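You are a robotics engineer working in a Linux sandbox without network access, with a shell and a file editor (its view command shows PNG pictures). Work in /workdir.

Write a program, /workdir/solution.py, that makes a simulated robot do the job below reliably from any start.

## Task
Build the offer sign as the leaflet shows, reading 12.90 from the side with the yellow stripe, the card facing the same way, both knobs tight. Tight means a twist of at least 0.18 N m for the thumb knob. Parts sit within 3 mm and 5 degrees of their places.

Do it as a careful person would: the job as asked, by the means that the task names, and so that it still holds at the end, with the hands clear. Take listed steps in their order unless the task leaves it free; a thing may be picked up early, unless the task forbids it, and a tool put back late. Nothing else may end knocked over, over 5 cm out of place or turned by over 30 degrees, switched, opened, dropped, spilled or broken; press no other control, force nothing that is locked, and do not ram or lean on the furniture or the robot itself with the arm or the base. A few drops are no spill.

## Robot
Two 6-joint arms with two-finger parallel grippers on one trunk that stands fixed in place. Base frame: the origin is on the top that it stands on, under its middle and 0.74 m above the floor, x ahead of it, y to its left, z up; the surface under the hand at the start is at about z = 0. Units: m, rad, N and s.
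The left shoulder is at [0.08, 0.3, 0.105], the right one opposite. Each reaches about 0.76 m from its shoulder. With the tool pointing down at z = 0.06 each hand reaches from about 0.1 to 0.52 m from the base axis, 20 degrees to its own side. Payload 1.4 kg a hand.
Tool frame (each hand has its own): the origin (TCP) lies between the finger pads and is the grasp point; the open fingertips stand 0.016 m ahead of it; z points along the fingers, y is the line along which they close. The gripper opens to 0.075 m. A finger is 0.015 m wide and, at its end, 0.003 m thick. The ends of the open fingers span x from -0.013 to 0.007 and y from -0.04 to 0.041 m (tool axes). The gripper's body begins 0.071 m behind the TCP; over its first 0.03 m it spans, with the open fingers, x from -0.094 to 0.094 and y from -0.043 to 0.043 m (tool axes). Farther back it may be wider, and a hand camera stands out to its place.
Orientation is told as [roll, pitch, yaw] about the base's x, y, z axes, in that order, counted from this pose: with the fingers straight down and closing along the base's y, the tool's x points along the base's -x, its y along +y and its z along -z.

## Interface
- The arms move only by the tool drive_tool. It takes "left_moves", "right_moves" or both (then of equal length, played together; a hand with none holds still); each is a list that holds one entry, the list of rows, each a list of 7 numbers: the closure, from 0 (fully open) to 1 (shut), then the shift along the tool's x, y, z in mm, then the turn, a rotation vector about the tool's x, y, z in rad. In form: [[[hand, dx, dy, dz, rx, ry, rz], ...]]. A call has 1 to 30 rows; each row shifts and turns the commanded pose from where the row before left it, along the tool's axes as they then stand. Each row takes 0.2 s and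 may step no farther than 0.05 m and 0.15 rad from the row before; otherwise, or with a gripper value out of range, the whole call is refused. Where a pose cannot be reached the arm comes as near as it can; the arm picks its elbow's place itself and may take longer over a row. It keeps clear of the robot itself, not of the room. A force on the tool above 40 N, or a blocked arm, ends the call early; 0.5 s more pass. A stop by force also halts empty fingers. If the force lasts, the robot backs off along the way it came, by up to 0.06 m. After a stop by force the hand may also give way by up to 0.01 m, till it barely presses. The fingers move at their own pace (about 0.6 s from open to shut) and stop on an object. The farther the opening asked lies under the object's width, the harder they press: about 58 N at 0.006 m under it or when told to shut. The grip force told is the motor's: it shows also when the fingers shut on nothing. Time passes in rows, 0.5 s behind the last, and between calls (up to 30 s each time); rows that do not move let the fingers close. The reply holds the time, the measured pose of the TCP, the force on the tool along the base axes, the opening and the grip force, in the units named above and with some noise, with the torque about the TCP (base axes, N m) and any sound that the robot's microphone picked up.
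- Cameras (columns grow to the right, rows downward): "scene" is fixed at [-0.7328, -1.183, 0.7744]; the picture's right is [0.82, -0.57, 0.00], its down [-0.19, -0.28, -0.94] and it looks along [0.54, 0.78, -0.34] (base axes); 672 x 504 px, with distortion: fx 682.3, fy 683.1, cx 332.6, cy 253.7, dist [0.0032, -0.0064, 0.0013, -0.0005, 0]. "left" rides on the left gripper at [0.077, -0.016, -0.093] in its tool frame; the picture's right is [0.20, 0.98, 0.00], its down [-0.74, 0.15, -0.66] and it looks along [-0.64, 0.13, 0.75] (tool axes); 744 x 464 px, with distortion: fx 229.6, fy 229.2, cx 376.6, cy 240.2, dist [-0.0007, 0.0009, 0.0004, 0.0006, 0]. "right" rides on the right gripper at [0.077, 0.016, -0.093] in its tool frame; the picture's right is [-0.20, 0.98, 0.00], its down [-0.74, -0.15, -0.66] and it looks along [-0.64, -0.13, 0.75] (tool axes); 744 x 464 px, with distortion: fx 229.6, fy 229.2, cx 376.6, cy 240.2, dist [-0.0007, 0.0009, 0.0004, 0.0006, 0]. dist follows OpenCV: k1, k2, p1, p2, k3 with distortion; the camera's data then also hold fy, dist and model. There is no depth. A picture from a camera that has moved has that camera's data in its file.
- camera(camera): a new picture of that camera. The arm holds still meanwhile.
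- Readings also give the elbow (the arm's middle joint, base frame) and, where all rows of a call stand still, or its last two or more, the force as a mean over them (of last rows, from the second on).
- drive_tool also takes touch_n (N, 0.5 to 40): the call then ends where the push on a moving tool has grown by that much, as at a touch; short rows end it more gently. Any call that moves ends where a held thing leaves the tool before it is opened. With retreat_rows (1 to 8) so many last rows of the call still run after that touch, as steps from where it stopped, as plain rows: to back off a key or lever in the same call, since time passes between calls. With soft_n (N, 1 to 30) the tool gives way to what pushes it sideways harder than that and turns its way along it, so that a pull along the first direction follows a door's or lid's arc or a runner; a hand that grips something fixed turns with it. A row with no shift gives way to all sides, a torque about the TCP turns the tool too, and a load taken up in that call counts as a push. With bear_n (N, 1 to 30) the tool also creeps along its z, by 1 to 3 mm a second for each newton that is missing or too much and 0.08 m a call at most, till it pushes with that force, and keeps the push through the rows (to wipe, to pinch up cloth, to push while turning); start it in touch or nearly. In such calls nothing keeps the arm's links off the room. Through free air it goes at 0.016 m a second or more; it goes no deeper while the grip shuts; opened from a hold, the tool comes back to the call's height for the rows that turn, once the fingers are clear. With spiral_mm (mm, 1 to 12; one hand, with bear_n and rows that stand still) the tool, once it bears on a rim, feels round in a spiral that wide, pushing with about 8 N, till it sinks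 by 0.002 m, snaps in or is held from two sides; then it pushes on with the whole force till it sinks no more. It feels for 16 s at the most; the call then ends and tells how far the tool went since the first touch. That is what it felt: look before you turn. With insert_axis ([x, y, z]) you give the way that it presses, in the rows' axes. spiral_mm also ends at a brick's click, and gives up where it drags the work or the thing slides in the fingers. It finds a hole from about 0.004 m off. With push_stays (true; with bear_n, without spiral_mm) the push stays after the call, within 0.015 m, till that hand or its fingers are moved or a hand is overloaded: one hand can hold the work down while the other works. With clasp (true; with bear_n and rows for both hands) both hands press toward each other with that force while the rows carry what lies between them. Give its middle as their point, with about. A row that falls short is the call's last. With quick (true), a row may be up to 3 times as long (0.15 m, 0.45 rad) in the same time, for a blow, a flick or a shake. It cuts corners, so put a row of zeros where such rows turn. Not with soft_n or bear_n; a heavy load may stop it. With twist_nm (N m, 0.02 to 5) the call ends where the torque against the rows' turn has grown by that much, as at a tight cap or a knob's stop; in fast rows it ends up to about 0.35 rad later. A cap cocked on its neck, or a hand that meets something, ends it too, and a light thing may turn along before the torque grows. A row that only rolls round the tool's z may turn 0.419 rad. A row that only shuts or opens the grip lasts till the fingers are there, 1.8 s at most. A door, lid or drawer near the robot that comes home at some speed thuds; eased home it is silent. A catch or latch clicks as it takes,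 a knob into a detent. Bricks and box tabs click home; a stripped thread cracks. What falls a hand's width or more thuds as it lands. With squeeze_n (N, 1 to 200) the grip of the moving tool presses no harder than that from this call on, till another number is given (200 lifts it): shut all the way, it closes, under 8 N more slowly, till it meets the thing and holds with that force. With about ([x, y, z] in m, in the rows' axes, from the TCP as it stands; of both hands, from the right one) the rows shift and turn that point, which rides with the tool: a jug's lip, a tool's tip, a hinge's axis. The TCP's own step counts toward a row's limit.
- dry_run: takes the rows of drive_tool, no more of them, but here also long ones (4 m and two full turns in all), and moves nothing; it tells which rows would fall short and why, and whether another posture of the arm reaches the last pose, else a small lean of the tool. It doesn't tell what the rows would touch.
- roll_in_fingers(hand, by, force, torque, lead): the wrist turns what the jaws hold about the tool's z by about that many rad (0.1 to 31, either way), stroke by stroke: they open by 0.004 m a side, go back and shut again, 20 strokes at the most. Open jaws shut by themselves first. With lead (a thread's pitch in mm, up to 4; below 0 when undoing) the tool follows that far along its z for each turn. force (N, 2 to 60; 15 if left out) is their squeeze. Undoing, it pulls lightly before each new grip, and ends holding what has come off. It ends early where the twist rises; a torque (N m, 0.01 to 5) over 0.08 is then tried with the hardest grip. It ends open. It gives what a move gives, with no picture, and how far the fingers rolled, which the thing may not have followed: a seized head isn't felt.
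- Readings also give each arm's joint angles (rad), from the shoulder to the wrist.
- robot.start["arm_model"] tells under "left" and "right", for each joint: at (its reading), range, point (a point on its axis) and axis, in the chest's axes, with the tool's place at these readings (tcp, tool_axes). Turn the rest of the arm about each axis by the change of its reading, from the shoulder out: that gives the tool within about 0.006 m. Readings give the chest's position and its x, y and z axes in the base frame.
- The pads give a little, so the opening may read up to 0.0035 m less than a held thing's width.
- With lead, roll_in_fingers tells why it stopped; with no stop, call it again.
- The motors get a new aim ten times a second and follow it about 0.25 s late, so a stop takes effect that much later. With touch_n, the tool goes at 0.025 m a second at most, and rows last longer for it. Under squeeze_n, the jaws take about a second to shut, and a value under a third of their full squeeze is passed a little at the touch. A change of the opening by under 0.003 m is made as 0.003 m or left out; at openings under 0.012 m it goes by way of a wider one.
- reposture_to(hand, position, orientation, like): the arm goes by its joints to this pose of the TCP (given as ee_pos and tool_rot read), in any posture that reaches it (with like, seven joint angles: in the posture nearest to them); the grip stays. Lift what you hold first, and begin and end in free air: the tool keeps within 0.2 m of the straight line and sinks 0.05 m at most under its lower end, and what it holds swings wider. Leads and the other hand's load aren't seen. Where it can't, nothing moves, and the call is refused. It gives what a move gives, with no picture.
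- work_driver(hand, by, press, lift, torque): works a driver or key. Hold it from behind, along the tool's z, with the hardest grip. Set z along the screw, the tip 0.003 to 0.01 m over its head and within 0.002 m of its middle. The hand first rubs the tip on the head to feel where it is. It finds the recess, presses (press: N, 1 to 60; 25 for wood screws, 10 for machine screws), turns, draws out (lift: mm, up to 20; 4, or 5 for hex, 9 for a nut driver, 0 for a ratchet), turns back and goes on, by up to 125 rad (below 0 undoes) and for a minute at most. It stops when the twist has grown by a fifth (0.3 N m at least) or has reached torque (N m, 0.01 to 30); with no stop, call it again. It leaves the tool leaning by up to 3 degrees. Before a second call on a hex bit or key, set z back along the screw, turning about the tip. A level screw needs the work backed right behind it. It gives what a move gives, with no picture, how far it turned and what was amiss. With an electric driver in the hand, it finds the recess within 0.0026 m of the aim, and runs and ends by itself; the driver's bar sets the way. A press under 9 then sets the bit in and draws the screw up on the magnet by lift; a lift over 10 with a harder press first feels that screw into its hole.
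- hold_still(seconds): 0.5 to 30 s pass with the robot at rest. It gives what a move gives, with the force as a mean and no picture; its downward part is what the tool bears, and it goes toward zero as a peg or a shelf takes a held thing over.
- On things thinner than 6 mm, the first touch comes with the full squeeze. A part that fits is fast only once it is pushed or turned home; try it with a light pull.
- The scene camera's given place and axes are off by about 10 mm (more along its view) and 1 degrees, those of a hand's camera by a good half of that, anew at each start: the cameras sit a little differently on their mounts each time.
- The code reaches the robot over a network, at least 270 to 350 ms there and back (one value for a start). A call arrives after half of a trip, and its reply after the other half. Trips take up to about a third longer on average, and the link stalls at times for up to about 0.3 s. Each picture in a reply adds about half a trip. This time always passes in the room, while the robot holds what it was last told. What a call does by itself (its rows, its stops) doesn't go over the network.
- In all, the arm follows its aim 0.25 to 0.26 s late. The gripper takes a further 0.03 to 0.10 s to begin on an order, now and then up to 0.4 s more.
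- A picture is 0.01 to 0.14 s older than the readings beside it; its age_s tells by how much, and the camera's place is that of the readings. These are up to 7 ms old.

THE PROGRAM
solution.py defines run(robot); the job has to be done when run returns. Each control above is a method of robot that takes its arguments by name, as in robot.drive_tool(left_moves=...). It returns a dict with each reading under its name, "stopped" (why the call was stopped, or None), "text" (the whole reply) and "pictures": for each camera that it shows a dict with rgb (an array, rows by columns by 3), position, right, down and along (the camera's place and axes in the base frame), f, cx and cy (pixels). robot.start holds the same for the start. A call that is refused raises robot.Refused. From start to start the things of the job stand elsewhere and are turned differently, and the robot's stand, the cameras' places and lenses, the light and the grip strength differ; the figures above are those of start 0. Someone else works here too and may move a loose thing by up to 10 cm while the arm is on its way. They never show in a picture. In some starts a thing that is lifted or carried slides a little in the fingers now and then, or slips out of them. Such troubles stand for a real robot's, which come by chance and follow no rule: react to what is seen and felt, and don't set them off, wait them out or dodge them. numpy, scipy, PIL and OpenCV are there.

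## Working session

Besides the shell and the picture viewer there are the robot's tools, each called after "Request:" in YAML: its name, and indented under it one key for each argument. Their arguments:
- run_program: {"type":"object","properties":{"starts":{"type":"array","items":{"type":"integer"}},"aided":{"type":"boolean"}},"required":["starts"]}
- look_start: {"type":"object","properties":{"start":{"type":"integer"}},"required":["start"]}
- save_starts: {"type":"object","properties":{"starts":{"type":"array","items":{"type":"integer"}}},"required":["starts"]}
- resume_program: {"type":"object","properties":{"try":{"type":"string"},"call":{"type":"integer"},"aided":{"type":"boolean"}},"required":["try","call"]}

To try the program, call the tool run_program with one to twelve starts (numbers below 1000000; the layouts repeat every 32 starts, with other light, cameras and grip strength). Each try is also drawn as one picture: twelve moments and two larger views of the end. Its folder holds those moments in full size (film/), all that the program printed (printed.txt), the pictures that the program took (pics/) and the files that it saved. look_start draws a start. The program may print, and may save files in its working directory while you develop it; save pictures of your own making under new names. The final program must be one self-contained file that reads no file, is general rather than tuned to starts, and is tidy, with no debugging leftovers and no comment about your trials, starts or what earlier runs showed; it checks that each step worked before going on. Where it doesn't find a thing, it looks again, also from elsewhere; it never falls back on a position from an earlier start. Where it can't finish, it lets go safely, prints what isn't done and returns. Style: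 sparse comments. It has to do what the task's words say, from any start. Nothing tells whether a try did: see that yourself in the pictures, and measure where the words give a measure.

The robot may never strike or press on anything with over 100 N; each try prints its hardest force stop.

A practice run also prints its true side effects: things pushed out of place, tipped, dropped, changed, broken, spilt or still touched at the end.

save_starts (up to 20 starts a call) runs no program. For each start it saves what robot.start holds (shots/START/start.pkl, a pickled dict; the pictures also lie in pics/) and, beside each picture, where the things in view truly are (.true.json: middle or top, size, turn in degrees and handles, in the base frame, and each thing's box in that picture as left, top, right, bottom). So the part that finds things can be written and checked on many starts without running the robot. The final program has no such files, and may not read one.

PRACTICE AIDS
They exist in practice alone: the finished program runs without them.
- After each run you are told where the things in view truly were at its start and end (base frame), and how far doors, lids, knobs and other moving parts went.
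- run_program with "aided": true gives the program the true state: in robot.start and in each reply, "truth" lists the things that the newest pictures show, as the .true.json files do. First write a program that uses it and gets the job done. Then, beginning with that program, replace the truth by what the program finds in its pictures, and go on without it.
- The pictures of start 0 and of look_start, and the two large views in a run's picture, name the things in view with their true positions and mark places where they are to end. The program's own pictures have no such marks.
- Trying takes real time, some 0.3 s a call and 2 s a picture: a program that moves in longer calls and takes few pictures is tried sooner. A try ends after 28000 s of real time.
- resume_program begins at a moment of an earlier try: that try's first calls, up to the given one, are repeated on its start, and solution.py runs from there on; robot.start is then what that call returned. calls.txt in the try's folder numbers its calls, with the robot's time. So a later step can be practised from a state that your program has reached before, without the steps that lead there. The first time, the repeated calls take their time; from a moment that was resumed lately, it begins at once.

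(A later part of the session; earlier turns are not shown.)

```bash
cd /workdir; cat src/r_job.py dev/plans.py dev/lay.py dev/common.py dev/r_all.py
```

```text
# ---------------------------------------------------------------- the job

class Builder(Raker):
    """Takes the leaflet's steps in their order, and sorts out what goes wrong on the way."""

    def sits(self, thing, seats):
        """Whether a thing lies in one of the seats. Tiles have play along their groove until the row is full."""
        if thing.T is None or thing.arm:
            return False
        errors = np.array([between(np.eye(4), inv(seat.place()) @ thing.T) for seat in seats])
        if thing.shape is KNOB:
            errors[:, 2], errors[:, 5] = np.maximum(errors[:, 2], 0), 0
        if thing in self.tiles:
            errors[:, 0] /= 2
        return ((abs(errors[:, :3]).max(1) < 0.003) & (norm(errors[:, 3:]) < 0.08)).any()

    def relocate(self, things, guesses):
        """Find things that have been moved, missed or dropped."""
        first, was, arm = things[0], things[0].pose(), things[0].arm
        if arm:
            arm.held = None
            self.put(first, was)
            self.drive.line(arm, shifted(arm.tool(), -0.015 * arm.tool()[:3, 2]))
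        self.find_again(things, guesses)
        if first.T is None:
            return
        if norm(pos(first.T) - pos(was)) < 0.006:
            self.trusted.add(first)
        if first.name[-1] in PRICE:
            self.unread.add(first)
        elif arm and first.T[2, 3] < 0.03:
            self.turn_over(first)
        note("found", None, first)

    def seat_for(self, arm, seats):
        """The seat that suits the way a thing now lies in the fingers; None if none does."""
        costs = [seat.cost + self.hold_costs(arm, arm.held, seat.poses())[0] for seat in seats]
        return seats[np.argmin(costs)] if min(costs, default=np.inf) < np.inf else None

    def put_away(self, arm):
        """Set the held thing down where it rests safely: in the holder if it came from there, else on the table."""
        thing = arm.held
        self.park(self.other(arm))
        seat = self.seat_for(arm, [seat for seat in holder_seats(self.holder, thing.shape)
                                   if all(norm(pos(seat.place()) - pos(each.T)) > 0.02 for each in self.stowed)])
        if seat:
            self.insert(arm, seat)
            self.stowed.append(thing)
            return
        for turns in stances_of(thing.shape):
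            spots = self.free_spots(thing, turns)
            costs = self.hold_costs(arm, thing, lifted(spots))[:, 0] + 3 * norm(pos(spots) - pos(thing.pose()))
            if costs.min(initial=np.inf) < np.inf:
                return self.set_down(arm, Seat(self.base, inv(self.base.T) @ spots[costs.argmin()], final=False))
        raise Failure(f"there is no place to set the {thing.name} down")

    def carry(self, thing, plan, seats):
        """Bring a thing that has just been lifted to its seat; if it won't go in, set it down again."""
        arm, seat = plan.arm, plan.seat
        for _ in range(4):
            try:
                return self.insert(arm, seat) if seat.final else self.set_down(arm, seat)
            except Trouble as trouble:
                note("trouble: %s" % trouble, None, thing)
                if isinstance(trouble, Astray) or not arm.held:
                    raise
            self.back_out(arm, seat)
            self.loosen(thing, thing.scatter(IN_HAND, TIP))
            self.look_with_both(arm, thing)
            self.park(self.other(arm))
            seat = self.seat_for(arm, seats)
            if seat is None:
                break
        self.put_away(arm)

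    def install(self, thing, seats, only_nearer=False):
        self.trusted, self.tried, lost = set(), [], []
        places = [seat.place() for seat in seats[:1] + holder_seats(self.holder, thing.shape)[::4]]
        for _ in range(14):
            try:
                if lost:
                    self.relocate(lost, places if lost[0] is thing else [])
                    lost = []
                if thing.T is None:
                    raise Failure(f"the {thing.name} is nowhere to be seen")
                if thing.arm:
                    self.put_away(thing.arm)
                if thing in self.unread and self.read_again(thing):
                    self.unread.remove(thing)
                if only_nearer and self.in_reach_later(thing):
                    return
                if self.sits(thing, seats):
                    if thing.shape is KNOB:
                        self.tighten(thing)
                    return self.built.add(thing)
                plan = self.plan(thing, seats, by_table=only_nearer or thing in self.unread)
                note("plan", None if plan is None else [plan.cost, plan.arm.side, plan.seat.final, plan.seat.path[-1, 2]], thing)
                if plan:
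                    self.fetch(thing, plan)
                    self.carry(thing, plan, seats)
                    self.pictures = self.pictures[-1:]
                elif stroke := self.best_stroke(thing):
                    lost = self.rake(thing, stroke)
                else:
                    raise OutOfReach(f"the {thing.name} is out of reach")
            except Trouble as trouble:
                note("trouble: %s" % trouble, None, thing)
                lost = [trouble.thing] if isinstance(trouble, Astray) else lost
        raise Failure(f"the {thing.name} could not be fitted")

    def in_reach_later(self, thing):
        """Whether a thing could still be grasped with the sign in the way."""
        poses = {part: self.base.T @ place(part.shape) for part in (self.card, *self.rails)}
        poses.update({post: self.base.T @ place(POST, x * MM) for post, x in zip(self.posts, (-SPAN, SPAN))})
        now = {part: part.T for part in poses}
        for part in poses.keys() - {thing}:
            part.T = poses[part]
        cost = min(self.hold_costs(arm, thing, lifted(thing.T)).min() for arm in self.arms)
        for part in now:
            part.T = now[part]
        return cost < np.inf

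    def gather(self):
        """Bring nearer beforehand what the growing sign would put out of reach."""
        for thing in (*self.rails, *self.knobs):
            seats = knob_seats(self.base, SPAN * MM) if thing in self.knobs else rail_seats(self.base, thing.shape, [0])
            with suppress(OutOfReach):
                self.install(thing, seats, only_nearer=True)

    def fit_rail(self, rail, drops):
        self.install(rail, rail_seats(self.base, rail.shape, drops))
        if rail.T[:3, 0] @ self.base.T[:3, 0] < 0:
            rail.T = rail.T @ frame(R=rot(2, np.pi))

    def fit_pair(self, things, seats_at):
        """Fit two like parts at the sign's two ends, each at the end that it is nearer to."""
        for thing, x in zip(sorted(things, key=lambda thing: pos(thing.T) @ self.base.T[:3, 0]), (-SPAN * MM, SPAN * MM)):
            self.install(thing, seats_at(self.base, x))

    def fit_tiles(self):
        tiles = {tile.name[-1]: tile for tile in self.tiles}
        for again in (False, True):
            for mark in ".2910":
                if again:
                    self.read_again(tiles[mark])
                self.install(tiles[mark], tile_seats(self.rails[0], mark))

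    def find_parts(self):
        self.survey()
        missing = [thing.name for thing in self.things if thing.T is None and thing not in (self.leaflet, *self.tiles)]
        if missing:
            raise Failure("not to be seen: " + ", ".join(missing))
        self.read_tiles()

    def steps(self):
        tile_rail, card_rail, top_rail = self.rails
        return [("finding the parts", self.find_parts),
                ("drawing far parts nearer", self.gather),
                ("the posts", partial(self.fit_pair, self.posts, post_seats)),
                ("the tile rail", partial(self.fit_rail, tile_rail, (0, 0.01, 0.02, 0.035, 0.06))),
                ("the price", self.fit_tiles),
                ("the card rail", partial(self.fit_rail, card_rail, (0, 0.015))),
                ("the card", lambda: self.install(self.card, card_seats(card_rail))),
                ("the top rail", partial(self.fit_rail, top_rail, (0,))),
                ("the knobs", partial(self.fit_pair, self.knobs, knob_seats))]

    def clear_hands(self):
        for arm in sorted(self.arms, key=lambda arm: arm.held is None):
            if arm.held:
                self.put_away(arm)
            self.park(arm)
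from lay import *
def desc(p):
    if p is None: return 'NONE'
    t=p.seat.poses()[-1]@p.grasp;z=t[:3,2];tilt=np.degrees(np.arccos(-z[2]))*np.sign(t[2,0]+1e-9)
    tip=apply(p.grasp,TIP)*1000
    return '%s%.1f w%d t%d (%d,%d)'%(p.arm.name[0],p.cost,p.width*1000,tilt,tip[0],tip[2])+(' d%d'%(1000*p.seat.path[-1][2]) if p.seat.path[-1][2] else '')
def fake_rake(j,thing):
    st=j.best_stroke(thing)
    if not st: return 'NONE'
    c,a,ps,pu=st;d=pos(ps[3])-pos(ps[1])
    for e in (thing,*pu): e.T=shifted(e.T,.9*d)
    return 'RAKE %s c%.1f p%d len%d push%d'%(a.name[0],c,np.degrees(np.arccos(-ps[0,2,2])),1000*norm(d),len(pu))
for s,th in layouts().items():
    if len(sys.argv)>1 and s not in sys.argv[1:]: continue
    j=job_for(th,Builder);out=[];t0=time.time();b=j.base
    for t in (*j.rails,*j.knobs):
        for _ in range(4):
            if t.T is None or j.in_reach_later(t): break
            p=j.plan(t,knob_seats(b,.1) if t in j.knobs else rail_seats(b,t.shape,[0]),by_table=True)
            if p: t.T=p.seat.poses()[-1]
            r=desc(p) if p else fake_rake(j,t);print('  early',t.name,r)
            if r=='NONE': break
    steps=[(j.posts[0],post_seats(b,-.1)),(j.posts[1],post_seats(b,.1)),(j.rails[0],rail_seats(b,TILE_RAIL,[0,.01,.02,.035,.06]))]
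    steps+=[(j.tile[m],tile_seats(j.rails[0],m)) for m in '.2910']
    steps+=[(j.rails[1],rail_seats(b,CARD_RAIL,[0,.015])),(j.card,card_seats(j.rails[1])),(j.rails[2],rail_seats(b,TOP_RAIL,[0]))]
    steps+=[(k,knob_seats(b,x)) for k,x in zip(j.knobs,(-.1,.1))]
    for thing,S in steps:
        o=[]
        for _ in range(4):
            p=j.plan(thing,S);o.append(desc(p))
            if p is None:
                o[-1]=fake_rake(j,thing)
                if o[-1]=='NONE': break
                continue
            if p.seat.final: break
            thing.T=p.seat.poses()[-1]
        out.append(' > '.join(o));thing.T=S[0].bearer.T@S[0].local;j.built.add(thing)
    print(s,'%.0fs'%(time.time()-t0),' | '.join(n+':'+o for n,o in zip('P P TR . 2 9 1 0 CR C TOP K K'.split(),out)),flush=True)
# offline layouts from the truth
from off import *
import re,json,os
SH={'base':BASE,'holder':HOLDER,'card':CARD,'post':POST,'knob':KNOB,'tile rail':TILE_RAIL,'card rail':CARD_RAIL,'top rail':TOP_RAIL}
MARK=dict(one='1',two='2',nine='9',zero='0',three='3',six='6',point='.')
class Fake:
    Refused=Exception
    start=pickle.load(open('/workdir/shots/1/start.pkl','rb'))
    def hold_still(self,**k): return self.start
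    def camera(self,**k): return self.start
def layouts():
    return json.load(open('/workdir/data/layouts.json'))
def job_for(truth,cls):
    j=cls(Fake());j.unseen=[];j.tile={};used=set()
    for a in j.arms: a.q=a.goal=a.aim=mirrored(a,PARK)
    for t in truth:
        n=tname(t['name']);c=[x for x in j.things if x.name==n and x not in used]
        if not c: continue
        x=c[0];used.add(x);T=tpose(t)
        if n=='leaflet': T=T@frame((0,-0.0295,0),LEAFLET_LEAN)
        if n=='tile': m=MARK[t['name'].split()[1]];x.shape=TILES[m];j.tile[m]=x
        j.put(x,T)
    return j
import pickle, time, io, os, sys, traceback
NAMES={'sign base':'base','post holder':'holder','sign post':'post','offer card':'card','thumb knob':'knob','offer sign leaflet':'leaflet'}
def tname(n): return NAMES.get(n,'tile' if n.endswith('tile') else n)
class Rec:
    """counts calls, keeps the truth"""
    def __init__(self, robot):
        self._r=robot; self.start=robot.start; self.Refused=robot.Refused; self.n=0; self.log=[]; self.truth={}; self.last=robot.start
        self._t(robot.start)
    def _t(self,r):
        for t in r.get('truth') or []:
            for k in [k for k,o in self.truth.items() if k[0]==t['name'] and (t['name'] not in('sign post','thumb knob') or np.linalg.norm(np.subtract(o['centre'],t['centre']))<0.02)]: del self.truth[k]
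            self.truth[(t['name'],tuple(t['centre']))]=t
        if r.get('truth') is not None: self.now=r['truth']
    def __getattr__(self,n):
        f=getattr(self._r,n)
        def g(**kw):
            try: r=f(**kw)
            except self.Refused as e:
                print('REFUSED',n,e);raise
            self.n+=1;self._t(r)
            if n!='camera': self.last=r
            if r.get('stopped'): print('STOP',self.n,r['stopped'])
            odd=[l for l in r.get('text','').split('\n') if any(w in l for w in('reach','sound','hear','short','clear of'))]
            if odd: print('ODD',self.n,odd)
            return r
        return g
def shapes():
    out={k:v for k,v in globals().items() if isinstance(v,Shape)};out.update({'T'+k:v for k,v in TILES.items()});return out
class Pk(pickle.Pickler):
    def persistent_id(self,o):
        if isinstance(o,Shape): return ('shape',[k for k,v in shapes().items() if v is o][0])
        if isinstance(o,Rec): return ('robot',0)
        if isinstance(o,type) and globals().get(o.__name__) is o and o.__module__==Shape.__module__: return ('cls',o.__name__)
        return None
class Upk(pickle.Unpickler):
    robot=None
    def persistent_load(self,p): return shapes()[p[1]] if p[0]=='shape' else globals()[p[1]] if p[0]=='cls' else self.robot
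def dump(job,name,keep=None):
    j=copy.copy(job);j.pools={}
    def slim(p):
        p=copy.copy(p)
        for k in('colours','free','window'): p.__dict__.pop(k,None)
        return p
    j.pictures=[slim(p) for p in (job.pictures if keep is None else job.pictures[-keep:])];j.windows={a:slim(p) for a,p in job.windows.items()}
    j.truth=list(job.drive.robot.truth.values());j.call=job.drive.robot.n
    with open(name,'wb') as f: Pk(f).dump(j)
def restore(name,robot=None):
    u=Upk(open(name,'rb'));u.robot=robot;j=u.load();j.pools={a:posture_pool(a) for a in j.arms}
    if robot is not None: robot.n=j.call;j.drive.take(robot.start)
    return j
def tpose(t): return frame(t['centre'],rot(2,np.radians(t['yaw'])))
def same(x,t):
    n=tname(t['name'])
    return x.name==n or n=='tile' and len(x.name)==6 and x.name[:5]=='tile '
def compare(job,truth):
    tb=[t for t in truth if t['name']=='sign base'][0];G=tpose(tb)@inv(job.base.T);out=[]
    for t in truth:
        c=[x for x in job.things if same(x,t)]
        if not c: continue
        c=[x for x in c if x.T is not None]
        if not c: out.append((t['name'],None));continue
        x=min(c,key=lambda x:norm(pos(G@x.pose())-t['centre']));P=G@x.pose()
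        out.append((t['name'],(pos(P)-t['centre'])/MM,np.degrees(wrap(yaw_of(P)-np.radians(t['yaw']))),x))
    return out
def faults(job,truth):
    bad=[]
    for n,e,*r in compare(job,truth):
        if e is None or norm(e)>(4 if 'leaf' not in n else 45): bad.append((n,None if e is None else np.round(e).tolist()))
        elif tname(n)=='tile' and len(r[1].name)==6 and MARK[n.split()[1]] in PRICE and (r[1].name[-1]!=MARK[n.split()[1]] or abs(r[0])>12): bad.append((n,r[1].name,round(r[0])))
        elif tname(n)=='card' and abs(r[0])>12: bad.append((n,round(r[0])))
    return bad
LOOKS=[];JOB=[None];TILT=[0];LOG=[None]
def say(*a):
    if LOG[0] is None: LOG[0]=open('log.txt','w')
    print(*a,file=LOG[0],flush=True)
def r1(v,k=1000): return np.round(np.asarray(v,float)*k,1).tolist()
def truth_of(job,thing):
    """true pose (yaw only) in the belief's frame, from the newest reply that listed it"""
    rob=job.drive.robot;tr=list(rob.truth.values());tb=[t for t in tr if t['name']=='sign base']
    if not tb: return None
    G=job.base.T@inv(tpose(tb[0]));P=thing.pose()
    c=[t for t in getattr(rob,'now',[]) if same(thing,t)]
    if not c: return None
    t=min(c,key=lambda t:norm(pos(G@tpose(t))-pos(P)));T=G@tpose(t);TILT[0]=t.get('tilt')
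    return T if norm(pos(T)-pos(P))<0.05 else None
def note(what,val,thing):
    job=JOB[0]
    if job is None: return print(what,val)
    s='%4d %s %s'%(job.drive.robot.n,what,np.round(val,4) if val is not None else None)
    if thing is not None and thing.T is not None:
        B=inv(job.base.T);P=B@thing.pose();T=truth_of(job,thing)
        s+=' %s bel %s tilt %s yaw %.1f'%(thing.name,r1(pos(P)+[0,0,.018]),r1(P[:2,2]),np.degrees(yaw_of(P)))
        if T is not None: s+=' err %s %.1f t%s'%(r1(pos(P)-pos(B@T)),np.degrees(wrap(yaw_of(P)-yaw_of(B@T),QUARTER)),TILT[0])
        if T is not None and thing.arm: s+=' hand %s'%r1(apply(inv(thing.arm.tool()),pos(T)))
    if what=='both': LOOKS.append((job.drive.robot.n,truth_of(job,thing),TILT[0]));pickle.dump(LOOKS,open('truths.pkl','wb'))
    say(s)
def resume(path,robot,cls):
    robot=Rec(robot);job=restore(path,robot);job.__class__=cls;JOB[0]=job
    for t in job.truth: robot.truth[(t['name'],tuple(t['centre']))]=t
    return robot,job
def fix_gauge(job):
    job.correct(np.eye(len(job.cov))[job.base.slots],1e10*np.eye(6),np.zeros(6))
MARK=dict(one='1',two='2',nine='9',zero='0',three='3',six='6',point='.')
def true_tiles(job):
    tr=list(job.drive.robot.truth.values());G=job.base.T@inv(tpose([t for t in tr if t['name']=='sign base'][0]));out={}
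    for t in tr:
        if tname(t['name'])=='tile':
            m=MARK[t['name'].split()[1]];T=G@tpose(t);x=min(job.tiles,key=lambda x:norm(pos(x.T)-pos(T)));x.shape=TILES[m];job.put(x,T);out[m]=x
    return out
def install(job,thing,seats):
    for _ in range(4):
        plan=job.plan(thing,seats);arm,seat=plan.arm,plan.seat;t=seat.poses()[-1]@plan.grasp
        say('PLAN',thing.name,arm.name,round(plan.cost,2),'w',plan.width,'final',seat.final,'tilt',int(np.degrees(np.arccos(-t[2,2]))*np.sign(t[2,0]+1e-9)),r1(apply(plan.grasp,TIP)))
        job.fetch(thing,plan)
        if seat.final:
            job.hover(arm,seat);job.lower(arm,seat);job.release(arm,seat.bearer.T@seat.local);note('watched',job.look(job.other(arm))[thing],thing);return
        job.go(arm,arm.solve(seat.poses()[0]@inv(thing.T)));note('over',job.look(arm)[thing],thing)
        job.drive.line(arm,shifted(seat.poses()[-1],-0.002*EZ)@inv(thing.T),push=0);note('set',None,thing)
        job.release(arm,seat.poses()[-1]);job.put(thing,seat.poses()[-1]);note('again',job.look(arm)[thing],thing)
def keep(job,arm,thing):
    """state before a look with both cameras, for offline tests"""
    if JOB[0] is None or not hasattr(job.drive.robot,'n'): return
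    j=copy.copy(job);j.pools={};j.pictures=[];j.windows={};j.call=job.drive.robot.n;j.truth=list(job.drive.robot.truth.values());j.focus=arm,thing
    with open('looks.pkl','ab') as f: Pk(f).dump(j)
def drive_steps(job,robot,first=0):
    t0=time.process_time();steps=job.steps()
    try:
        for k,(name,step) in enumerate(steps):
            if k<first: continue
            say('=====',name,'call',robot.n,'cpu',round(time.process_time()-t0),'clock',robot.last.get('clock'))
            step();dump(job,'s%d.pkl'%k,None if k==0 else 3)
            if k==0: print('BAD',faults(job,list(robot.truth.values())))
        print('DONE')
    except Exception as e:
        print('FAILED in',name,repr(e));say(traceback.format_exc());dump(job,'fail.pkl')
    try: job.clear_hands()
    except Exception as e: print('clear',repr(e));say(traceback.format_exc())
    import resource
    print('cpu',round(time.process_time()-t0),'calls',robot.n,'rss',resource.getrusage(0).ru_maxrss//1024)
def run(robot):
    robot=Rec(robot);job=JOB[0]=Builder(robot);drive_steps(job,robot)
```

```bash
cd /workdir; cat dev/off.py | head -50; cat dev/r_probe.py; cat > dev/why.py <<'E'
from lay import *
import off
for s,name in (('1','knob'),('4','2')):
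    j=job_for(layouts()[s],Builder)
    things=j.knobs if name=='knob' else [j.tile[name]]
    for t in things:
        print(s,t.name,r1(pos(t.T)),np.degrees(yaw_of(t.T)).round(),'base',r1(pos(j.base.T)))
        for r in (0.09,0.085,0.08,0.07,0.0):
            HAND_BULK[0,3]=r;HAND_BULK[1,3]=max(r-0.06,-0.1)
            print('  r',r,[(a.name,int(np.isfinite(c).sum()),c.min().round(2)) for a in j.arms for c in [j.hold_costs(a,t,lifted(t.T))]])
        HAND_BULK[:,3]=0.09,0.03
E
export OMP_NUM_THREADS=1; python dev/why.py; nproc
```

```text
import sys;sys.path.insert(0,'/workdir/tools');sys.path.insert(0,'/workdir/dev')
import build;build.load(['/workdir/dev/common.py'])
from sol import *
import sol,pickle,time,glob
from mont import mont
def draw(p,items,k=1,boxes=[],flip=True):
    im=cv2.resize(np.ascontiguousarray(p.rgb[...,::-1].astype(np.uint8)),None,fx=k,fy=k,interpolation=cv2.INTER_CUBIC)
    for shape,T in items:
        o=Outline(p,shape,T,boxes)
        if not len(o.points): continue
        u,n,J=o.project(T);d,w=o.nearest_edges(u,n,2)
        for ui,di,wi in zip(u,d,w):
            x,y=np.round((ui+.5)*k-.5).astype(int);c=(255,0,0) if wi==0 else (0,255,0) if abs(di)<.8 else (255,0,255)
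            if k>1: cv2.circle(im,(int(x),int(y)),1,c,-1)
            else: im[y:y+2,x:x+2]=c
    return im[::-1,::-1].copy() if flip else im
def cmap(p):
    pal=np.array([(255,0,0),(255,255,255),(0,0,255),(0,255,255),(0,255,0),(0,100,200),(0,0,0)],np.float32)
    return (np.clip(np.moveaxis(p.colours,0,-1).astype(np.float32).clip(0,40)/40@pal,0,255)*(.3+.7*p.free[...,None])).astype(np.uint8)[::-1,::-1].copy()
def crop(p,point,size=60,k=5,items=[],gamma=1):
    u=p.pixels(apply(inv(p.pose()),point));im=draw(p,items,k,flip=False)
    im=cv2.getRectSubPix(im,(size*k,size*k),tuple(((u+.5)*k).tolist()))[::-1,::-1].copy()
    return (255*(im/255.)**gamma).astype(np.uint8)
def latest(s,name='survey.pkl'): return sorted(glob.glob(f'/workdir/runs/*_start{s}/{name}'))[-1]
def lines(p,items,k,point,size):
    """zoomed crop with thin model edges"""
    u0=p.pixels(apply(inv(p.pose()),point));M=np.array([[k,0,size*k/2-k*u0[0]],[0,k,size*k/2-k*u0[1]]])
    im=cv2.warpAffine(np.ascontiguousarray(p.rgb[...,::-1]),M,(size*k,size*k),flags=cv2.INTER_CUBIC)
    for shape,T in items:
        o=Outline(p,shape,T,[])
        if len(o.points):
            for u in o.project(T)[0]: cv2.circle(im,tuple(np.round((M@np.r_[u,1])*4).astype(int).tolist()),5,(0,255,0) if shape is not BASE else (255,0,255),-1,cv2.LINE_AA,2)
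    return im[::-1,::-1].copy()
def sheet(ims,n,name='a'):
    ims=list(ims)
    while len(ims)%n: ims.append(ims[0]*0)
    cv2.imwrite(f'/workdir/view/{name}.png',np.vstack([np.hstack(ims[k:k+n]) for k in range(0,len(ims),n)]))
SH={'base':BASE,'holder':HOLDER,'card':CARD,'post':POST,'knob':KNOB,'tile rail':TILE_RAIL,'card rail':CARD_RAIL,'top rail':TOP_RAIL,'leaflet':LEAFLET}
def true_items(job):
    G=job.base.T@inv(tpose([t for t in job.truth if t['name']=='sign base'][0]));out=[]
    for t in job.truth:
        n=tname(t['name']);T=G@tpose(t)
        if n=='tile': out.append((TILES[MARK[t['name'].split()[1]]],T))
        elif n=='leaflet': out.append((LEAFLET,T@frame((0,-0.0295,0),LEAFLET_LEAN)))
        elif n in SH: out.append((SH[n],T))
    return out
sol.Dev=sol.Reader
import json
def load_pic(job,d,n,gap=0.075):
    arm=job.arms[n.endswith('right')];s=json.load(open(f'/workdir/runs/{d}/pics/{n}.json'));s['rgb']=cv2.imread(f'/workdir/runs/{d}/pics/{n}.png')[...,::-1].copy()
def run(robot):
    job=Builder(robot);arm=job.arms[0];d=job.drive
    for a in job.arms: d.rise(a);job.park(a)
    job.go(arm,np.array([0,0.0,1.6,1.3,0,0]))
    pool=RNG.uniform([-2.3,-1.1,1.2,-0.5,-1,-1.95],[2.3,0.8,2.95,1.5,1,1.95],(200000,6))
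    T=shifted(chain(pool)[2],arm.home)
    pool=pool[(T[:,2,3]>0.015)&(T[:,2,3]<0.16)&(T[:,2,2]<-0.3)&(T[:,0,3]>0)&(T[:,0,3]<0.2)&(T[:,1,3]>-0.05)][:3000]
    pool=pool[job.clearance(arm,pool,0.04,FIXTURES+SHOULDERS)>0.003][:700]
    out=[]
    for k,q in enumerate(pool):
        up=joint_angles(shifted(chain(q)[2],0*EZ))
        path=np.linspace(arm.aim,q,13)
        rows=np.c_[np.zeros(12),rows_through(path)].round(9)
        try: r=robot.dry_run(left_moves=[rows.tolist()]);t=r['text']
        except robot.Refused as e: t='REF '+str(e)
        out.append((path,t))
        if k<12: print(np.round(q,2),t[:500])
    pickle.dump(out,open('probe.pkl','wb'))
1 knob [154.0, 312.0, 10.0] -22.0 base [250.0, -50.0, 18.0]
  r 0.09 [('left', 0, np.float64(inf)), ('right', 0, np.float64(inf))]
  r 0.085 [('left', 0, np.float64(inf)), ('right', 0, np.float64(inf))]
  r 0.08 [('left', 0, np.float64(inf)), ('right', 0, np.float64(inf))]
  r 0.07 [('left', 4, np.float64(0.67)), ('right', 0, np.float64(inf))]
  r 0.0 [('left', 38, np.float64(0.0)), ('right', 0, np.float64(inf))]
1 knob [83.0, 77.0, 10.0] 121.0 base [250.0, -50.0, 18.0]
  r 0.09 [('left', 67, np.float64(0.0)), ('right', 42, np.float64(0.11))]
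  r 0.085 [('left', 74, np.float64(0.0)), ('right', 42, np.float64(0.11))]
  r 0.08 [('left', 80, np.float64(0.0)), ('right', 42, np.float64(0.11))]
  r 0.07 [('left', 81, np.float64(0.0)), ('right', 42, np.float64(0.11))]
  r 0.0 [('left', 87, np.float64(0.0)), ('right', 42, np.float64(0.11))]
4 tile [133.0, 345.0, 25.0] 77.0 base [250.0, 450.0, 18.0]
  r 0.09 [('left', 0, np.float64(inf)), ('right', 0, np.float64(inf))]
  r 0.085 [('left', 0, np.float64(inf)), ('right', 0, np.float64(inf))]
  r 0.08 [('left', 0, np.float64(inf)), ('right', 0, np.float64(inf))]
  r 0.07 [('left', 0, np.float64(inf)), ('right', 0, np.float64(inf))]
  r 0.0 [('left', 66, np.float64(0.0)), ('right', 0, np.float64(inf))]
1
```

```bash
cd /workdir; cat runs/025_start1/printed.txt | cut -c1-250 | head -40; grep -n -A40 "the knobs" runs/025_start1/log.txt | cut -c1-200 | head -70
```

```text
BAD []
ODD 245 ["right hand out of reach, approached as far as the arm can: row 11 (row 11: the arm can't take that pose from this posture; short by 0.013 m and 0.105 rad)"]
REFUSED drive_tool row 1 steps farther than a row can; nothing moved
ODD 1017 ['heard: thud']
FAILED in the knobs Failure('the knob is nowhere to be seen')
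cpu 146 calls 1139 rss 370
210:===== the knobs call 694 cpu 100 clock 1460.4
211- 694 plan [0.2087 1.     1.     0.    ] knob bel [-363.4, -96.6, 9.9] tilt [1.1, -0.3] yaw -18.7 err [-1.4, -0.6, -0.1] 3.3 t0
212- 700 check [0.7391 0.7391] knob bel [-363.4, -96.6, 9.9] tilt [1.1, -0.3] yaw -18.9 err [-1.4, -0.6, -0.1] 3.1 t0
213- 702 check [0.8077 0.8077] knob bel [-363.5, -96.6, 9.9] tilt [1.1, -0.2] yaw -18.5 err [-1.5, -0.6, -0.1] 3.5 t0
214- 704 at 0.78 knob bel [-363.4, -96.6, 9.9] tilt [1.0, -0.2] yaw -16.7 err [-1.4, -0.6, -0.1] 5.3 t0
215- 708 gap 0.0262
216- 710 lifted 0.8333 knob bel [-365.6, -94.8, 39.3] tilt [19.2, -9.8] yaw -16.3 err [-0.6, 0.2, 1.3] 5.7 t1
217- 712 watch 2.6293
218- 716 both [0.6452 0.8276] knob bel [-102.6, -0.9, 223.6] tilt [18.3, -11.4] yaw -0.0 err [1.4, 1.1, 1.6] 5.0 t1
219- 719 both [0.5938 0.8214] knob bel [-102.9, 2.6, 202.5] tilt [-5.6, 9.7] yaw 0.6 err [-0.9, 1.6, 1.5] 5.6 t1
220- 727 both [0.6364 0.7241] knob bel [-98.5, -0.6, 201.7] tilt [6.3, 0.5] yaw 0.0 err [0.5, 0.4, 0.7] 5.0 t1
221- 731 both [0.6471 0.7931] knob bel [-100.0, -0.3, 201.8] tilt [9.0, -1.3] yaw 0.1 err [1.0, 0.7, 0.8] 5.1 t1
222- 732 down 0.000 0.0059 knob bel [-97.4, -1.4, 194.9] tilt [-20.1, -9.9] yaw -0.4 err [1.6, 0.6, 0.9] 5.6 t3
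223- 733  wiggled 0.0059 knob bel [-97.6, -0.3, 194.9] tilt [-15.7, 3.9] yaw -0.2 err [1.4, 0.7, 0.9] 4.8 t2
224- 734  wiggled 0.0061 knob bel [-97.9, 0.1, 195.1] tilt [-16.5, 6.6] yaw 0.0 err [0.1, 1.1, 1.1] 5.0 t2
225- 735  wiggled 0.0057 knob bel [-96.6, -0.7, 194.7] tilt [-19.6, -1.9] yaw -0.3 err [0.4, 1.3, 0.7] 4.7 t3
226- 735 trouble: the knob does not go in None knob bel [-96.6, -0.7, 194.7] tilt [-19.6, -1.9] yaw -0.3 err [0.4, 1.3, 0.7] 4.7 t3
227- 738 both [0.6061 0.7931] knob bel [-96.3, -0.9, 200.3] tilt [-28.1, -0.3] yaw -0.1 err [0.7, 1.1, 1.3] 5.9 t3
228- 741 watch 2.8627
229- 745 both [0.6875 0.8214] knob bel [-99.3, -3.7, 228.8] tilt [-5.2, 8.0] yaw 0.1 err [0.7, 1.3, 1.8] 5.1 t2
230- 748 both [0.6053 0.8571] knob bel [-99.2, -2.5, 201.9] tilt [-12.5, 10.0] yaw -0.3 err [0.8, 0.5, 0.9] 5.7 t1
231- 756 both [0.5405 0.7931] knob bel [-100.4, 1.5, 200.7] tilt [1.1, 4.6] yaw 0.1 err [1.6, 0.5, 1.7] 6.1 t1
232- 763 both [0.5526 0.8276] knob bel [-100.3, 0.3, 201.4] tilt [-15.4, 0.9] yaw 0.4 err [0.7, 1.3, 1.4] 6.4 t1
233- 764 down 0.000 0.0018 knob bel [-98.3, 0.4, 190.8] tilt [-9.2, 5.7] yaw -0.1 err [1.7, 0.4, 0.8] 5.9 t0
234- 768 both [0.68   0.8077] knob bel [-100.4, 0.2, 190.4] tilt [-5.4, 4.9] yaw 0.0 err [-0.4, 0.2, 0.4] 6.0 t0
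235- 768 stroke left [-6.1    -8.4    -0.5646] knob bel [-100.4, 0.2, 190.4] tilt [-5.4, 4.9] yaw 0.0 err [-0.4, 0.2, 0.4] 6.0 t0
236- 774 check [0.5405] knob bel [-100.4, 0.2, 190.4] tilt [-0.1, 0.0] yaw 100.4 err [-0.4, 0.2, 0.4] 16.4 t0
237- 776 check [0.5714] knob bel [-100.1, 0.1, 190.5] tilt [-1.1, -0.3] yaw 100.4 err [-0.1, 0.1, 0.5] 16.4 t0
238- 783 idle 0.05
239- 785 turn 0.0 0.6667 knob bel [-99.8, -0.0, 190.8] tilt [-3.1, 3.7] yaw 100.4 err [0.2, -0.0, 0.8] 16.4 t0
240- 790 turn 0.4 0.6944 knob bel [-99.6, -0.6, 190.6] tilt [-3.9, 6.4] yaw 100.4 err [0.4, -0.6, 0.6] -32.6 t0
241- 795 turn 0.7 0.7042 knob bel [-99.5, -1.0, 190.3] tilt [-4.6, 8.6] yaw 100.4 err [0.5, -1.0, 1.3] 8.4 t0
242- 801 turn 1.1 0.6944 knob bel [-99.5, -1.4, 190.0] tilt [-5.5, 10.4] yaw 100.5 err [0.5, -1.4, 1.0] -40.5 t0
243- 806 turn 1.5 0.7361 knob bel [-99.1, -1.3, 190.0] tilt [-6.5, 12.0] yaw 100.5 err [0.9, -1.3, 1.0] -0.5 t0
244- 811 turn 1.8 0.6901 knob bel [-99.4, -1.7, 189.5] tilt [-6.7, 13.0] yaw 100.5 err [0.6, -1.7, 1.5] 40.5 t0
245- 818 turn 2.2 0.6111 knob bel [-99.4, -1.7, 189.1] tilt [-6.7, 13.9] yaw 100.5 err [0.6, -1.7, 1.1] -7.5 t0
246- 824 turn 2.6 0.7222 knob bel [-99.2, -1.8, 188.8] tilt [-6.7, 14.8] yaw 100.5 err [0.8, -1.8, 1.8] 33.5 t0
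247- 831 turn 2.9 0.6389 knob bel [-99.3, -1.8, 188.5] tilt [-6.7, 15.3] yaw 100.6 err [0.7, -1.8, 1.5] -15.4 t0
248- 838 turn 3.3 0.7083 knob bel [-98.8, -2.4, 188.2] tilt [-7.2, 16.0] yaw 100.6 err [1.2, -2.4, 1.2] 25.6 t0
249- 844 turn 3.7 0.6667 knob bel [-99.1, -2.2, 187.9] tilt [-7.2, 16.3] yaw 100.6 err [0.9, -2.2, 1.9] -23.4 t0
250- 849 turn 4.0 0.6479 knob bel [-99.3, -2.3, 187.6] tilt [-7.1, 16.7] yaw 100.6 err [0.7, -2.3, 1.6] 17.6 t0
```

```bash
cd /workdir; cat runs/025_start4/printed.txt | cut -c1-250 | head -40; grep -n "tile 2" runs/025_start4/log.txt | cut -c1-200 | head -40
```

```text
BAD []
ODD 1065 ['heard: thud']
FAILED in the knobs Failure('the knob is nowhere to be seen')
cpu 150 calls 1157 rss 345
117: 398 plan [4.4569 1.     0.     0.    ] tile 2 bel [105.2, -117.4, 25.4] tilt [2.1, 6.1] yaw 167.2 err [0.2, -0.4, 0.4] 0.2 t0
118: 405 check [ 1.  1. -1.] tile 2 bel [105.2, -117.4, 25.4] tilt [2.2, 6.2] yaw 167.2 err [0.2, -0.4, 0.4] 0.2 t0
119: 407 check [ 0.9118  0.9118 -1.    ] tile 2 bel [105.3, -117.3, 25.4] tilt [2.2, 6.3] yaw 167.2 err [0.3, -0.3, 0.4] 0.2 t0
120: 409 at 0.8958 tile 2 bel [105.3, -117.3, 25.4] tilt [2.4, 6.2] yaw 167.2 err [0.3, -0.3, 0.4] 0.2 t0
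122: 413 lifted 0.9459 tile 2 bel [105.1, -116.8, 53.6] tilt [5.9, -0.1] yaw 166.9 err [0.1, -0.8, 0.6] -0.1 t0
123: 416 over 0.8919 tile 2 bel [-112.5, -163.0, 72.6] tilt [-8.5, 50.9] yaw -72.4 err [-0.5, 0.0, 0.6] -0.4 t3
124: 421 check [0.9444 0.9444 0.6579] tile 2 bel [-113.4, -161.1, 25.0] tilt [-0.0, 0.0] yaw -72.7 err [-0.4, -0.1, 0.0] -0.7 t0
125: 421 plan [1.6065 1.     1.     0.    ] tile 2 bel [-113.4, -161.1, 25.0] tilt [-0.0, 0.0] yaw -72.7 err [-0.4, -0.1, 0.0] -0.7 t0
126: 426 check [0.9796 0.9796 0.4595] tile 2 bel [-113.4, -160.8, 25.2] tilt [0.2, -1.0] yaw -72.6 err [-0.4, 0.2, 0.2] -0.6 t0
127: 428 check [0.9464 0.9464 0.475 ] tile 2 bel [-113.5, -160.9, 25.2] tilt [0.7, -1.7] yaw -72.5 err [-0.5, 0.1, 0.2] -0.5 t0
128: 430 at 0.9851 tile 2 bel [-113.5, -160.9, 25.2] tilt [0.8, -2.4] yaw -72.4 err [-0.5, 0.1, 0.2] -0.4 t0
130: 433 lifted 1.0 tile 2 bel [-112.7, -160.9, 51.6] tilt [3.9, -14.1] yaw -72.2 err [-0.7, 0.1, 0.6] -0.2 t0
132: 440 both [0.9167 0.8936] tile 2 bel [-33.6, -0.4, 155.7] tilt [4.6, -7.6] yaw 0.3 err [0.4, 0.6, 0.7] 0.3 t1
133: 443 both [1.     0.8958] tile 2 bel [-33.8, 0.4, 129.7] tilt [6.8, -11.0] yaw -0.1 err [0.2, 0.4, 1.7] -0.1 t1
134: 446 both [0.9429 0.9375] tile 2 bel [-34.1, -0.1, 129.9] tilt [8.5, -7.6] yaw 0.2 err [0.9, -0.1, 1.9] 0.2 t1
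135: 447 down 0.010 0.0008 tile 2 bel [-35.2, 1.0, 84.0] tilt [3.9, -9.6] yaw -0.1 err [0.8, -1.0, 1.0] -0.1 t2
136: 451 down 0.010 0.0004 tile 2 bel [-31.1, 0.8, 83.6] tilt [1.0, -6.7] yaw -0.1 err [0.9, -1.2, 1.6] -0.1 t2
137: 452 down 0.000 0.0067 tile 2 bel [-31.8, 0.7, 79.9] tilt [15.1, -21.5] yaw 0.1 err [0.2, -1.3, 0.9] 0.1 t2
138: 453  wiggled 0.0073 tile 2 bel [-32.4, 2.7, 80.5] tilt [11.7, -17.2] yaw 0.1 err [0.6, -0.3, 1.5] 0.1 t2
139: 454  wiggled 0.0069 tile 2 bel [-35.0, 3.1, 80.2] tilt [12.2, -24.9] yaw 0.2 err [-0.0, -0.9, 1.2] 0.2 t2
140: 455  wiggled 0.007 tile 2 bel [-35.4, 4.2, 80.2] tilt [21.2, -23.9] yaw 0.0 err [0.6, -1.8, 1.2] 0.0 t2
141: 455 trouble: the tile 2 does not go in None tile 2 bel [-35.4, 4.2, 80.2] tilt [21.2, -23.9] yaw 0.0 err [0.6, -1.8, 1.2] 0.0 t2
142: 458 both [0.9429 0.8542] tile 2 bel [-35.9, 7.3, 130.9] tilt [23.2, -35.9] yaw -0.4 err [1.1, 0.3, 1.9] -0.4 t2
143: 463 over 0.9574 tile 2 bel [-42.3, -89.7, 73.3] tilt [1.7, -6.2] yaw 30.5 err [0.7, 0.3, 2.3] 0.5 t2
144: 468 check [ 0.8868 -1.      0.8868  0.6316] tile 2 bel [-42.4, -92.8, 24.9] tilt [0.7, 0.0] yaw 30.6 err [-0.4, -0.8, -0.1] -0.4 t0
145: 468 plan [1.5949 1.     1.     0.    ] tile 2 bel [-42.4, -92.8, 24.9] tilt [0.7, 0.0] yaw 30.6 err [-0.4, -0.8, -0.1] -0.4 t0
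146: 471 check [ 0.9388 -1.      0.9388  0.6757] tile 2 bel [-42.4, -92.9, 24.9] tilt [1.3, 0.2] yaw 30.9 err [-0.4, -0.9, -0.1] -0.1 t0
147: 473 check [ 0.875  -1.      0.875   0.6154] tile 2 bel [-42.4, -92.9, 24.9] tilt [1.7, 0.2] yaw 30.7 err [-0.4, -0.9, -0.1] -0.3 t0
148: 475 at 0.8906 tile 2 bel [-42.5, -92.9, 24.8] tilt [2.2, 0.5] yaw 30.7 err [-0.5, -0.9, -0.2] -0.3 t0
150: 480 lifted 0.9362 tile 2 bel [-43.2, -93.4, 52.2] tilt [12.5, 2.3] yaw 31.1 err [-1.2, -1.4, -0.8] 0.1 t0
152: 487 both [0.9118 0.9184] tile 2 bel [-33.2, -2.9, 157.2] tilt [6.3, -1.2] yaw 0.8 err [0.8, 0.1, 1.2] -0.2 t1
153: 490 both [0.9143 0.8542] tile 2 bel [-34.3, -0.6, 128.6] tilt [11.0, -5.9] yaw 0.5 err [0.7, 0.4, 2.6] 0.5 t1
154: 491 down 0.010 0.0 tile 2 bel [-34.2, -1.5, 83.2] tilt [5.4, -1.4] yaw 0.5 err [0.8, -0.5, 2.2] 0.5 t1
155: 495 down 0.010 0.0007 tile 2 bel [-29.6, -1.0, 83.9] tilt [2.9, -2.4] yaw -0.2 err [0.4, -1.0, 1.9] 0.8 t1
156: 496 down 0.000 0.0044 tile 2 bel [-34.1, -0.1, 77.6] tilt [25.6, -5.9] yaw -0.1 err [1.9, -1.1, 1.6] -0.1 t1
157: 497  wiggled 0.0046 tile 2 bel [-34.7, -0.9, 77.8] tilt [27.4, -4.3] yaw 0.1 err [1.3, -1.9, 1.8] 0.1 t1
158: 498  wiggled 0.0044 tile 2 bel [-34.1, 0.6, 77.6] tilt [22.5, -5.9] yaw 0.3 err [1.9, -0.4, 1.6] 0.3 t1
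159: 499  wiggled 0.0047 tile 2 bel [-32.9, 0.8, 77.9] tilt [27.3, -4.1] yaw -0.2 err [2.1, 0.8, 1.9] -0.2 t1
160: 499 trouble: the tile 2 does not go in None tile 2 bel [-32.9, 0.8, 77.9] tilt [27.3, -4.1] yaw -0.2 err [2.1, 0.8, 1.9] -0.2 t1
161: 502 both [0.9118 0.8125] tile 2 bel [-32.0, 0.3, 131.1] tilt [42.2, -9.9] yaw -0.0 err [2.0, 0.3, 3.1] -0.0 t1
```

```bash
cd /workdir; tail -n +50 dev/off.py; ls dev tools; head -c 1500 runs/026_start0/printed.txt; grep -h "ODD" runs/025_start*/printed.txt | cut -c1-330; sed -n 405,413p runs/025_start4/calls.txt | cut -c1-300
```

```text
    arm=job.arms[n.endswith('right')];s=json.load(open(f'/workdir/runs/{d}/pics/{n}.json'));s['rgb']=cv2.imread(f'/workdir/runs/{d}/pics/{n}.png')[...,::-1].copy()
    arm.q=joint_angles(shifted(camera_told(s)@job.drive.tool_from_camera[arm],-arm.home));arm.gap=gap;arm.way=np.zeros(6)
    return Picture(arm,job.arms,s)
import os
def pic_names(d):
    """call number -> picture name"""
    calls=[int(l.split()[0]) for l in open(f'/workdir/runs/{d}/calls.txt') if l.split() and l.split()[0].isdigit() and l.split()[-1]=='camera']
    pics=sorted([f[:-4] for f in os.listdir(f'/workdir/runs/{d}/pics') if f.endswith('png') and not f.startswith('000')],key=lambda f:int(f.split('_')[0]))
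    return dict(zip(calls,pics[-len(calls):]))
def raw(d,call): 
    return cv2.imread(f'/workdir/runs/{d}/pics/{pic_names(d)[call]}.png')[::-1,::-1].copy()
dev:
addlay.py
bases.py
camfit.py
common.py
lay.py
lg.sh
lying.py
off.py
plans.py
plans2.py
r_all.py
r_card.py
r_hand.py
r_knob.py
r_knob2.py
r_post.py
r_probe.py
r_rail.py
r_settle.py
r_survey.py
r_tiles.py
rec.py
reg.py
reg2.py
reg3.py
reg4.py
survey.py
v1.py
v10.py
v11.py
v12.py
v13.py
v14.py
v15.py
v16.py
v17.py
v18.py
v19.py
v2.py
v20.py
v21.py
v22.py
v3.py
v4.py
v5.py
v6.py
v7.py
v8.py
v9.py
w1.py
w2.py
w3.py
w4.py
w5.py
w6.py
w7.py
why.py
x1.py
x2.py
x3.py

tools:
a_geom.py
build.py
ed.py
errs.py
fingerfit.py
fingerfit2.py
fit0.py
kin0.py
lib0.py
mont.py
plan_view.py
truth.py
v.py
zoom.py
[ 1.52 -0.56  2.23  1.35  0.04  0.05] every row is in reach
[-1.19  0.1   1.93  0.86 -0.53  0.67] every row is in reach
[-1.57 -0.52  2.76  0.57  0.83 -0.54] every row is in reach
[ 0.56 -0.41  2.68  0.47  0.34 -1.1 ] every row is in reach
[-0.88  0.02  2.26  1.16 -0.88 -0.24] every row is in reach
[ 1.88  0.06  2.46 -0.12 -0.97 -0.3 ] every row is in reach
[ 1.2  -0.42  2.33  1.23 -0.45  0.18] every row is in reach
[-1.21  0.41  1.66  1.21  0.05  0.52] every row is in reach
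[-0.69 -0.33  2.44  0.57 -0.41  0.5 ] every row is in reach
[-1.04 -0.75  2.19  1.35  0.22  1.7 ] every row is in reach
[ 1.42 -0.87  2.26  1.39 -0.41 -1.77] every row is in reach
[ 1.3   0.23  2.26  1.43 -0.07  1.13] every row is in reach
ODD 245 ["right hand out of reach, approached as far as the arm can: row 11 (row 11: the arm can't take that pose from this posture; short by 0.013 m and 0.105 rad)"]
ODD 1017 ['heard: thud']
ODD 652 ['heard: thud']
ODD 809 ['heard: thud']
ODD 122 ["right hand out of reach, approached as far as the arm can: row 4 (row 4: the arm would meet the robot's body; short by 0.008 m and 0.035 rad)"]
ODD 272 ["right hand out of reach, approached as far as the arm can: row 16 (row 16: the arm would meet the robot's body; short by 0.004 m and 0.0 rad)"]
ODD 275 ["right hand out of reach, approached as far as the arm can: row 1 (row 1: the arm would meet the robot's body; short by 0.025 m and 0.017 rad)"]
ODD 277 ["right hand out of reach, approached as far as the arm can: row 1 (row 1: the arm would meet the robot's body; short by 0.027 m and 0.017 rad)"]
ODD 279 ["right hand out of reach, approached as far as the arm can: row 1 (row 1: the arm would meet the robot's body; short by 0.027 m and 0.017 rad)"]
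ODD 672 ['heard: thud']
ODD 718 ['right hand out of reach, approached as far as the arm can: row 21 (row 21: the arm would meet the other arm; short by 0.016 m and 0.052 rad)']
ODD 738 ["left hand out of reach, approached as far as the arm can: row 5 (row 5: the arm would meet the robot's body; short by 0.003 m and 0.0 rad)"]
ODD 741 ["left hand out of reach, approached as far as the arm can: row 1 (row 1: the arm would meet the robot's body; short by 0.03 m and 0.035 rad)"]
ODD 743 ["left hand out of reach, approached as far as the arm can: row 1 (row 1: the arm would meet the robot's body; short by 0.028 m and 0.035 rad)"]
ODD 745 ["left hand out of reach, approached as far as the arm can: row 1 (row 1: the arm would meet the robot's body; short by 0.03 m and 0.052 rad)"]
ODD 779 ["left hand out of reach, approached as far as the arm can: row 3 (row 3: the arm would meet the robot's body; short by 0.003 m and 0.0 rad)"]
ODD 782 ["left hand out of reach, approached as far as the arm can: row 1 (row 1: the arm would meet the robot's body; short by 0.038 m and 0.035 rad)"]
ODD 784 ["left hand out of reach, approached as far as the arm can: row 1 (row 1: the arm would meet the robot's body; short by 0.039 m and 0.035 rad)"]
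ODD 786 ["left hand out of reach, approached as far as the arm can: row 1 (row 1: the arm would meet the robot's body; short by 0.04 m and 0.052 rad)"]
ODD 817 ["left hand out of reach, approached as far as the arm can: row 5 (row 5: the arm would meet the robot's body; short by 0.004 m and 0.0 rad)"]
ODD 820 ["left hand out of reach, approached as far as the arm can: row 1 (row 1: the arm would meet the robot's body; short by 0.026 m and 0.017 rad)"]
ODD 822 ["left hand out of reach, approached as far as the arm can: row 1 (row 1: the arm would meet the robot's body; short by 0.027 m and 0.035 rad)"]
ODD 824 ["left hand out of reach, approached as far as the arm can: row 1 (row 1: the arm would meet the robot's body; short by 0.026 m and 0.035 rad)"]
ODD 856 ["left hand out of reach, approached as far as the arm can: row 4 (row 4: the arm would meet the robot's body; short by 0.004 m and 0.0 rad)"]
ODD 859 ["left hand out of reach, approached as far as the arm can: row 1 (row 1: the arm would meet the robot's body; short by 0.029 m and 0.017 rad)"]
ODD 861 ["left hand out of reach, approached as far as the arm can: row 1 (row 1: the arm would meet the robot's body; short by 0.029 m and 0.035 rad)"]
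ODD 863 ["left hand out of reach, approached as far as the arm can: row 1 (row 1: the arm would meet the robot's body; short by 0.029 m and 0.035 rad)"]
ODD 904 ["left hand out of reach, approached as far as the arm can: row 6 (row 6: the arm would meet the robot's body; short by 0.004 m and 0.017 rad)"]
ODD 907 ["left hand out of reach, approached as far as the arm can: row 5 (row 5: the arm would meet the robot's body; short by 0.004 m and 0.0 rad)"]
ODD 910 ["left hand out of reach, approached as far as the arm can: row 1 (row 1: the arm would meet the robot's body; short by 0.03 m and 0.035 rad)"]
ODD 912 ["left hand out of reach, approached as far as the arm can: row 1 (row 1: the arm would meet the robot's body; short by 0.032 m and 0.035 rad)"]
ODD 914 ["left hand out of reach, approached as far as the arm can: row 1 (row 1: the arm would meet the robot's body; short by 0.033 m and 0.052 rad)"]
ODD 943 ["left hand out of reach, approached as far as the arm can: row 3 (row 3: the arm would meet the robot's body; short by 0.003 m and 0.0 rad)"]
ODD 946 ["left hand out of reach, approached as far as the arm can: row 1 (row 1: the arm would meet the robot's body; short by 0.03 m and 0.017 rad)"]
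ODD 948 ["left hand out of reach, approached as far as the arm can: row 1 (row 1: the arm would meet the robot's body; short by 0.029 m and 0.017 rad)"]
ODD 950 ["left hand out of reach, approached as far as the arm can: row 1 (row 1: the arm would meet the robot's body; short by 0.029 m and 0.035 rad)"]
ODD 1065 ['heard: thud']
ODD 182 ["right hand out of reach, approached as far as the arm can: row 6 (row 6: the arm can't take that pose from this posture; short by 0.014 m and 0.07 rad)"]
ODD 1042 ['heard: thud']
ODD 1043 ['heard: thud, thud']
ODD 962 ['heard: thud']
ODD 990 ["left hand out of reach, approached as far as the arm can: row 2 (row 2: the arm would meet the robot's body; short by 0.003 m and 0.0 rad)"]
ODD 993 ["left hand out of reach, approached as far as the arm can: row 1 (row 1: the arm would meet the robot's body; short by 0.003 m and 0.017 rad)"]
ODD 996 ["left hand out of reach, approached as far as the arm can: row 1 (row 1: the arm would meet the robot's body; short by 0.031 m and 0.017 rad)"]
ODD 998 ["left hand out of reach, approached as far as the arm can: row 1 (row 1: the arm would meet the robot's body; short by 0.031 m and 0.017 rad)"]
ODD 1000 ["left hand out of reach, approached as far as the arm can: row 1 (row 1: the arm would meet the robot's body; short by 0.032 m and 0.017 rad)"]
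405 913.5 s camera
406 915.7 s drive_tool
407 916.0 s camera
408 921.0 s drive_tool
409 921.3 s camera
410 923.0 s drive_tool
411 925.7 s drive_tool
412 928.6 s drive_tool
413 929.0 s camera
```

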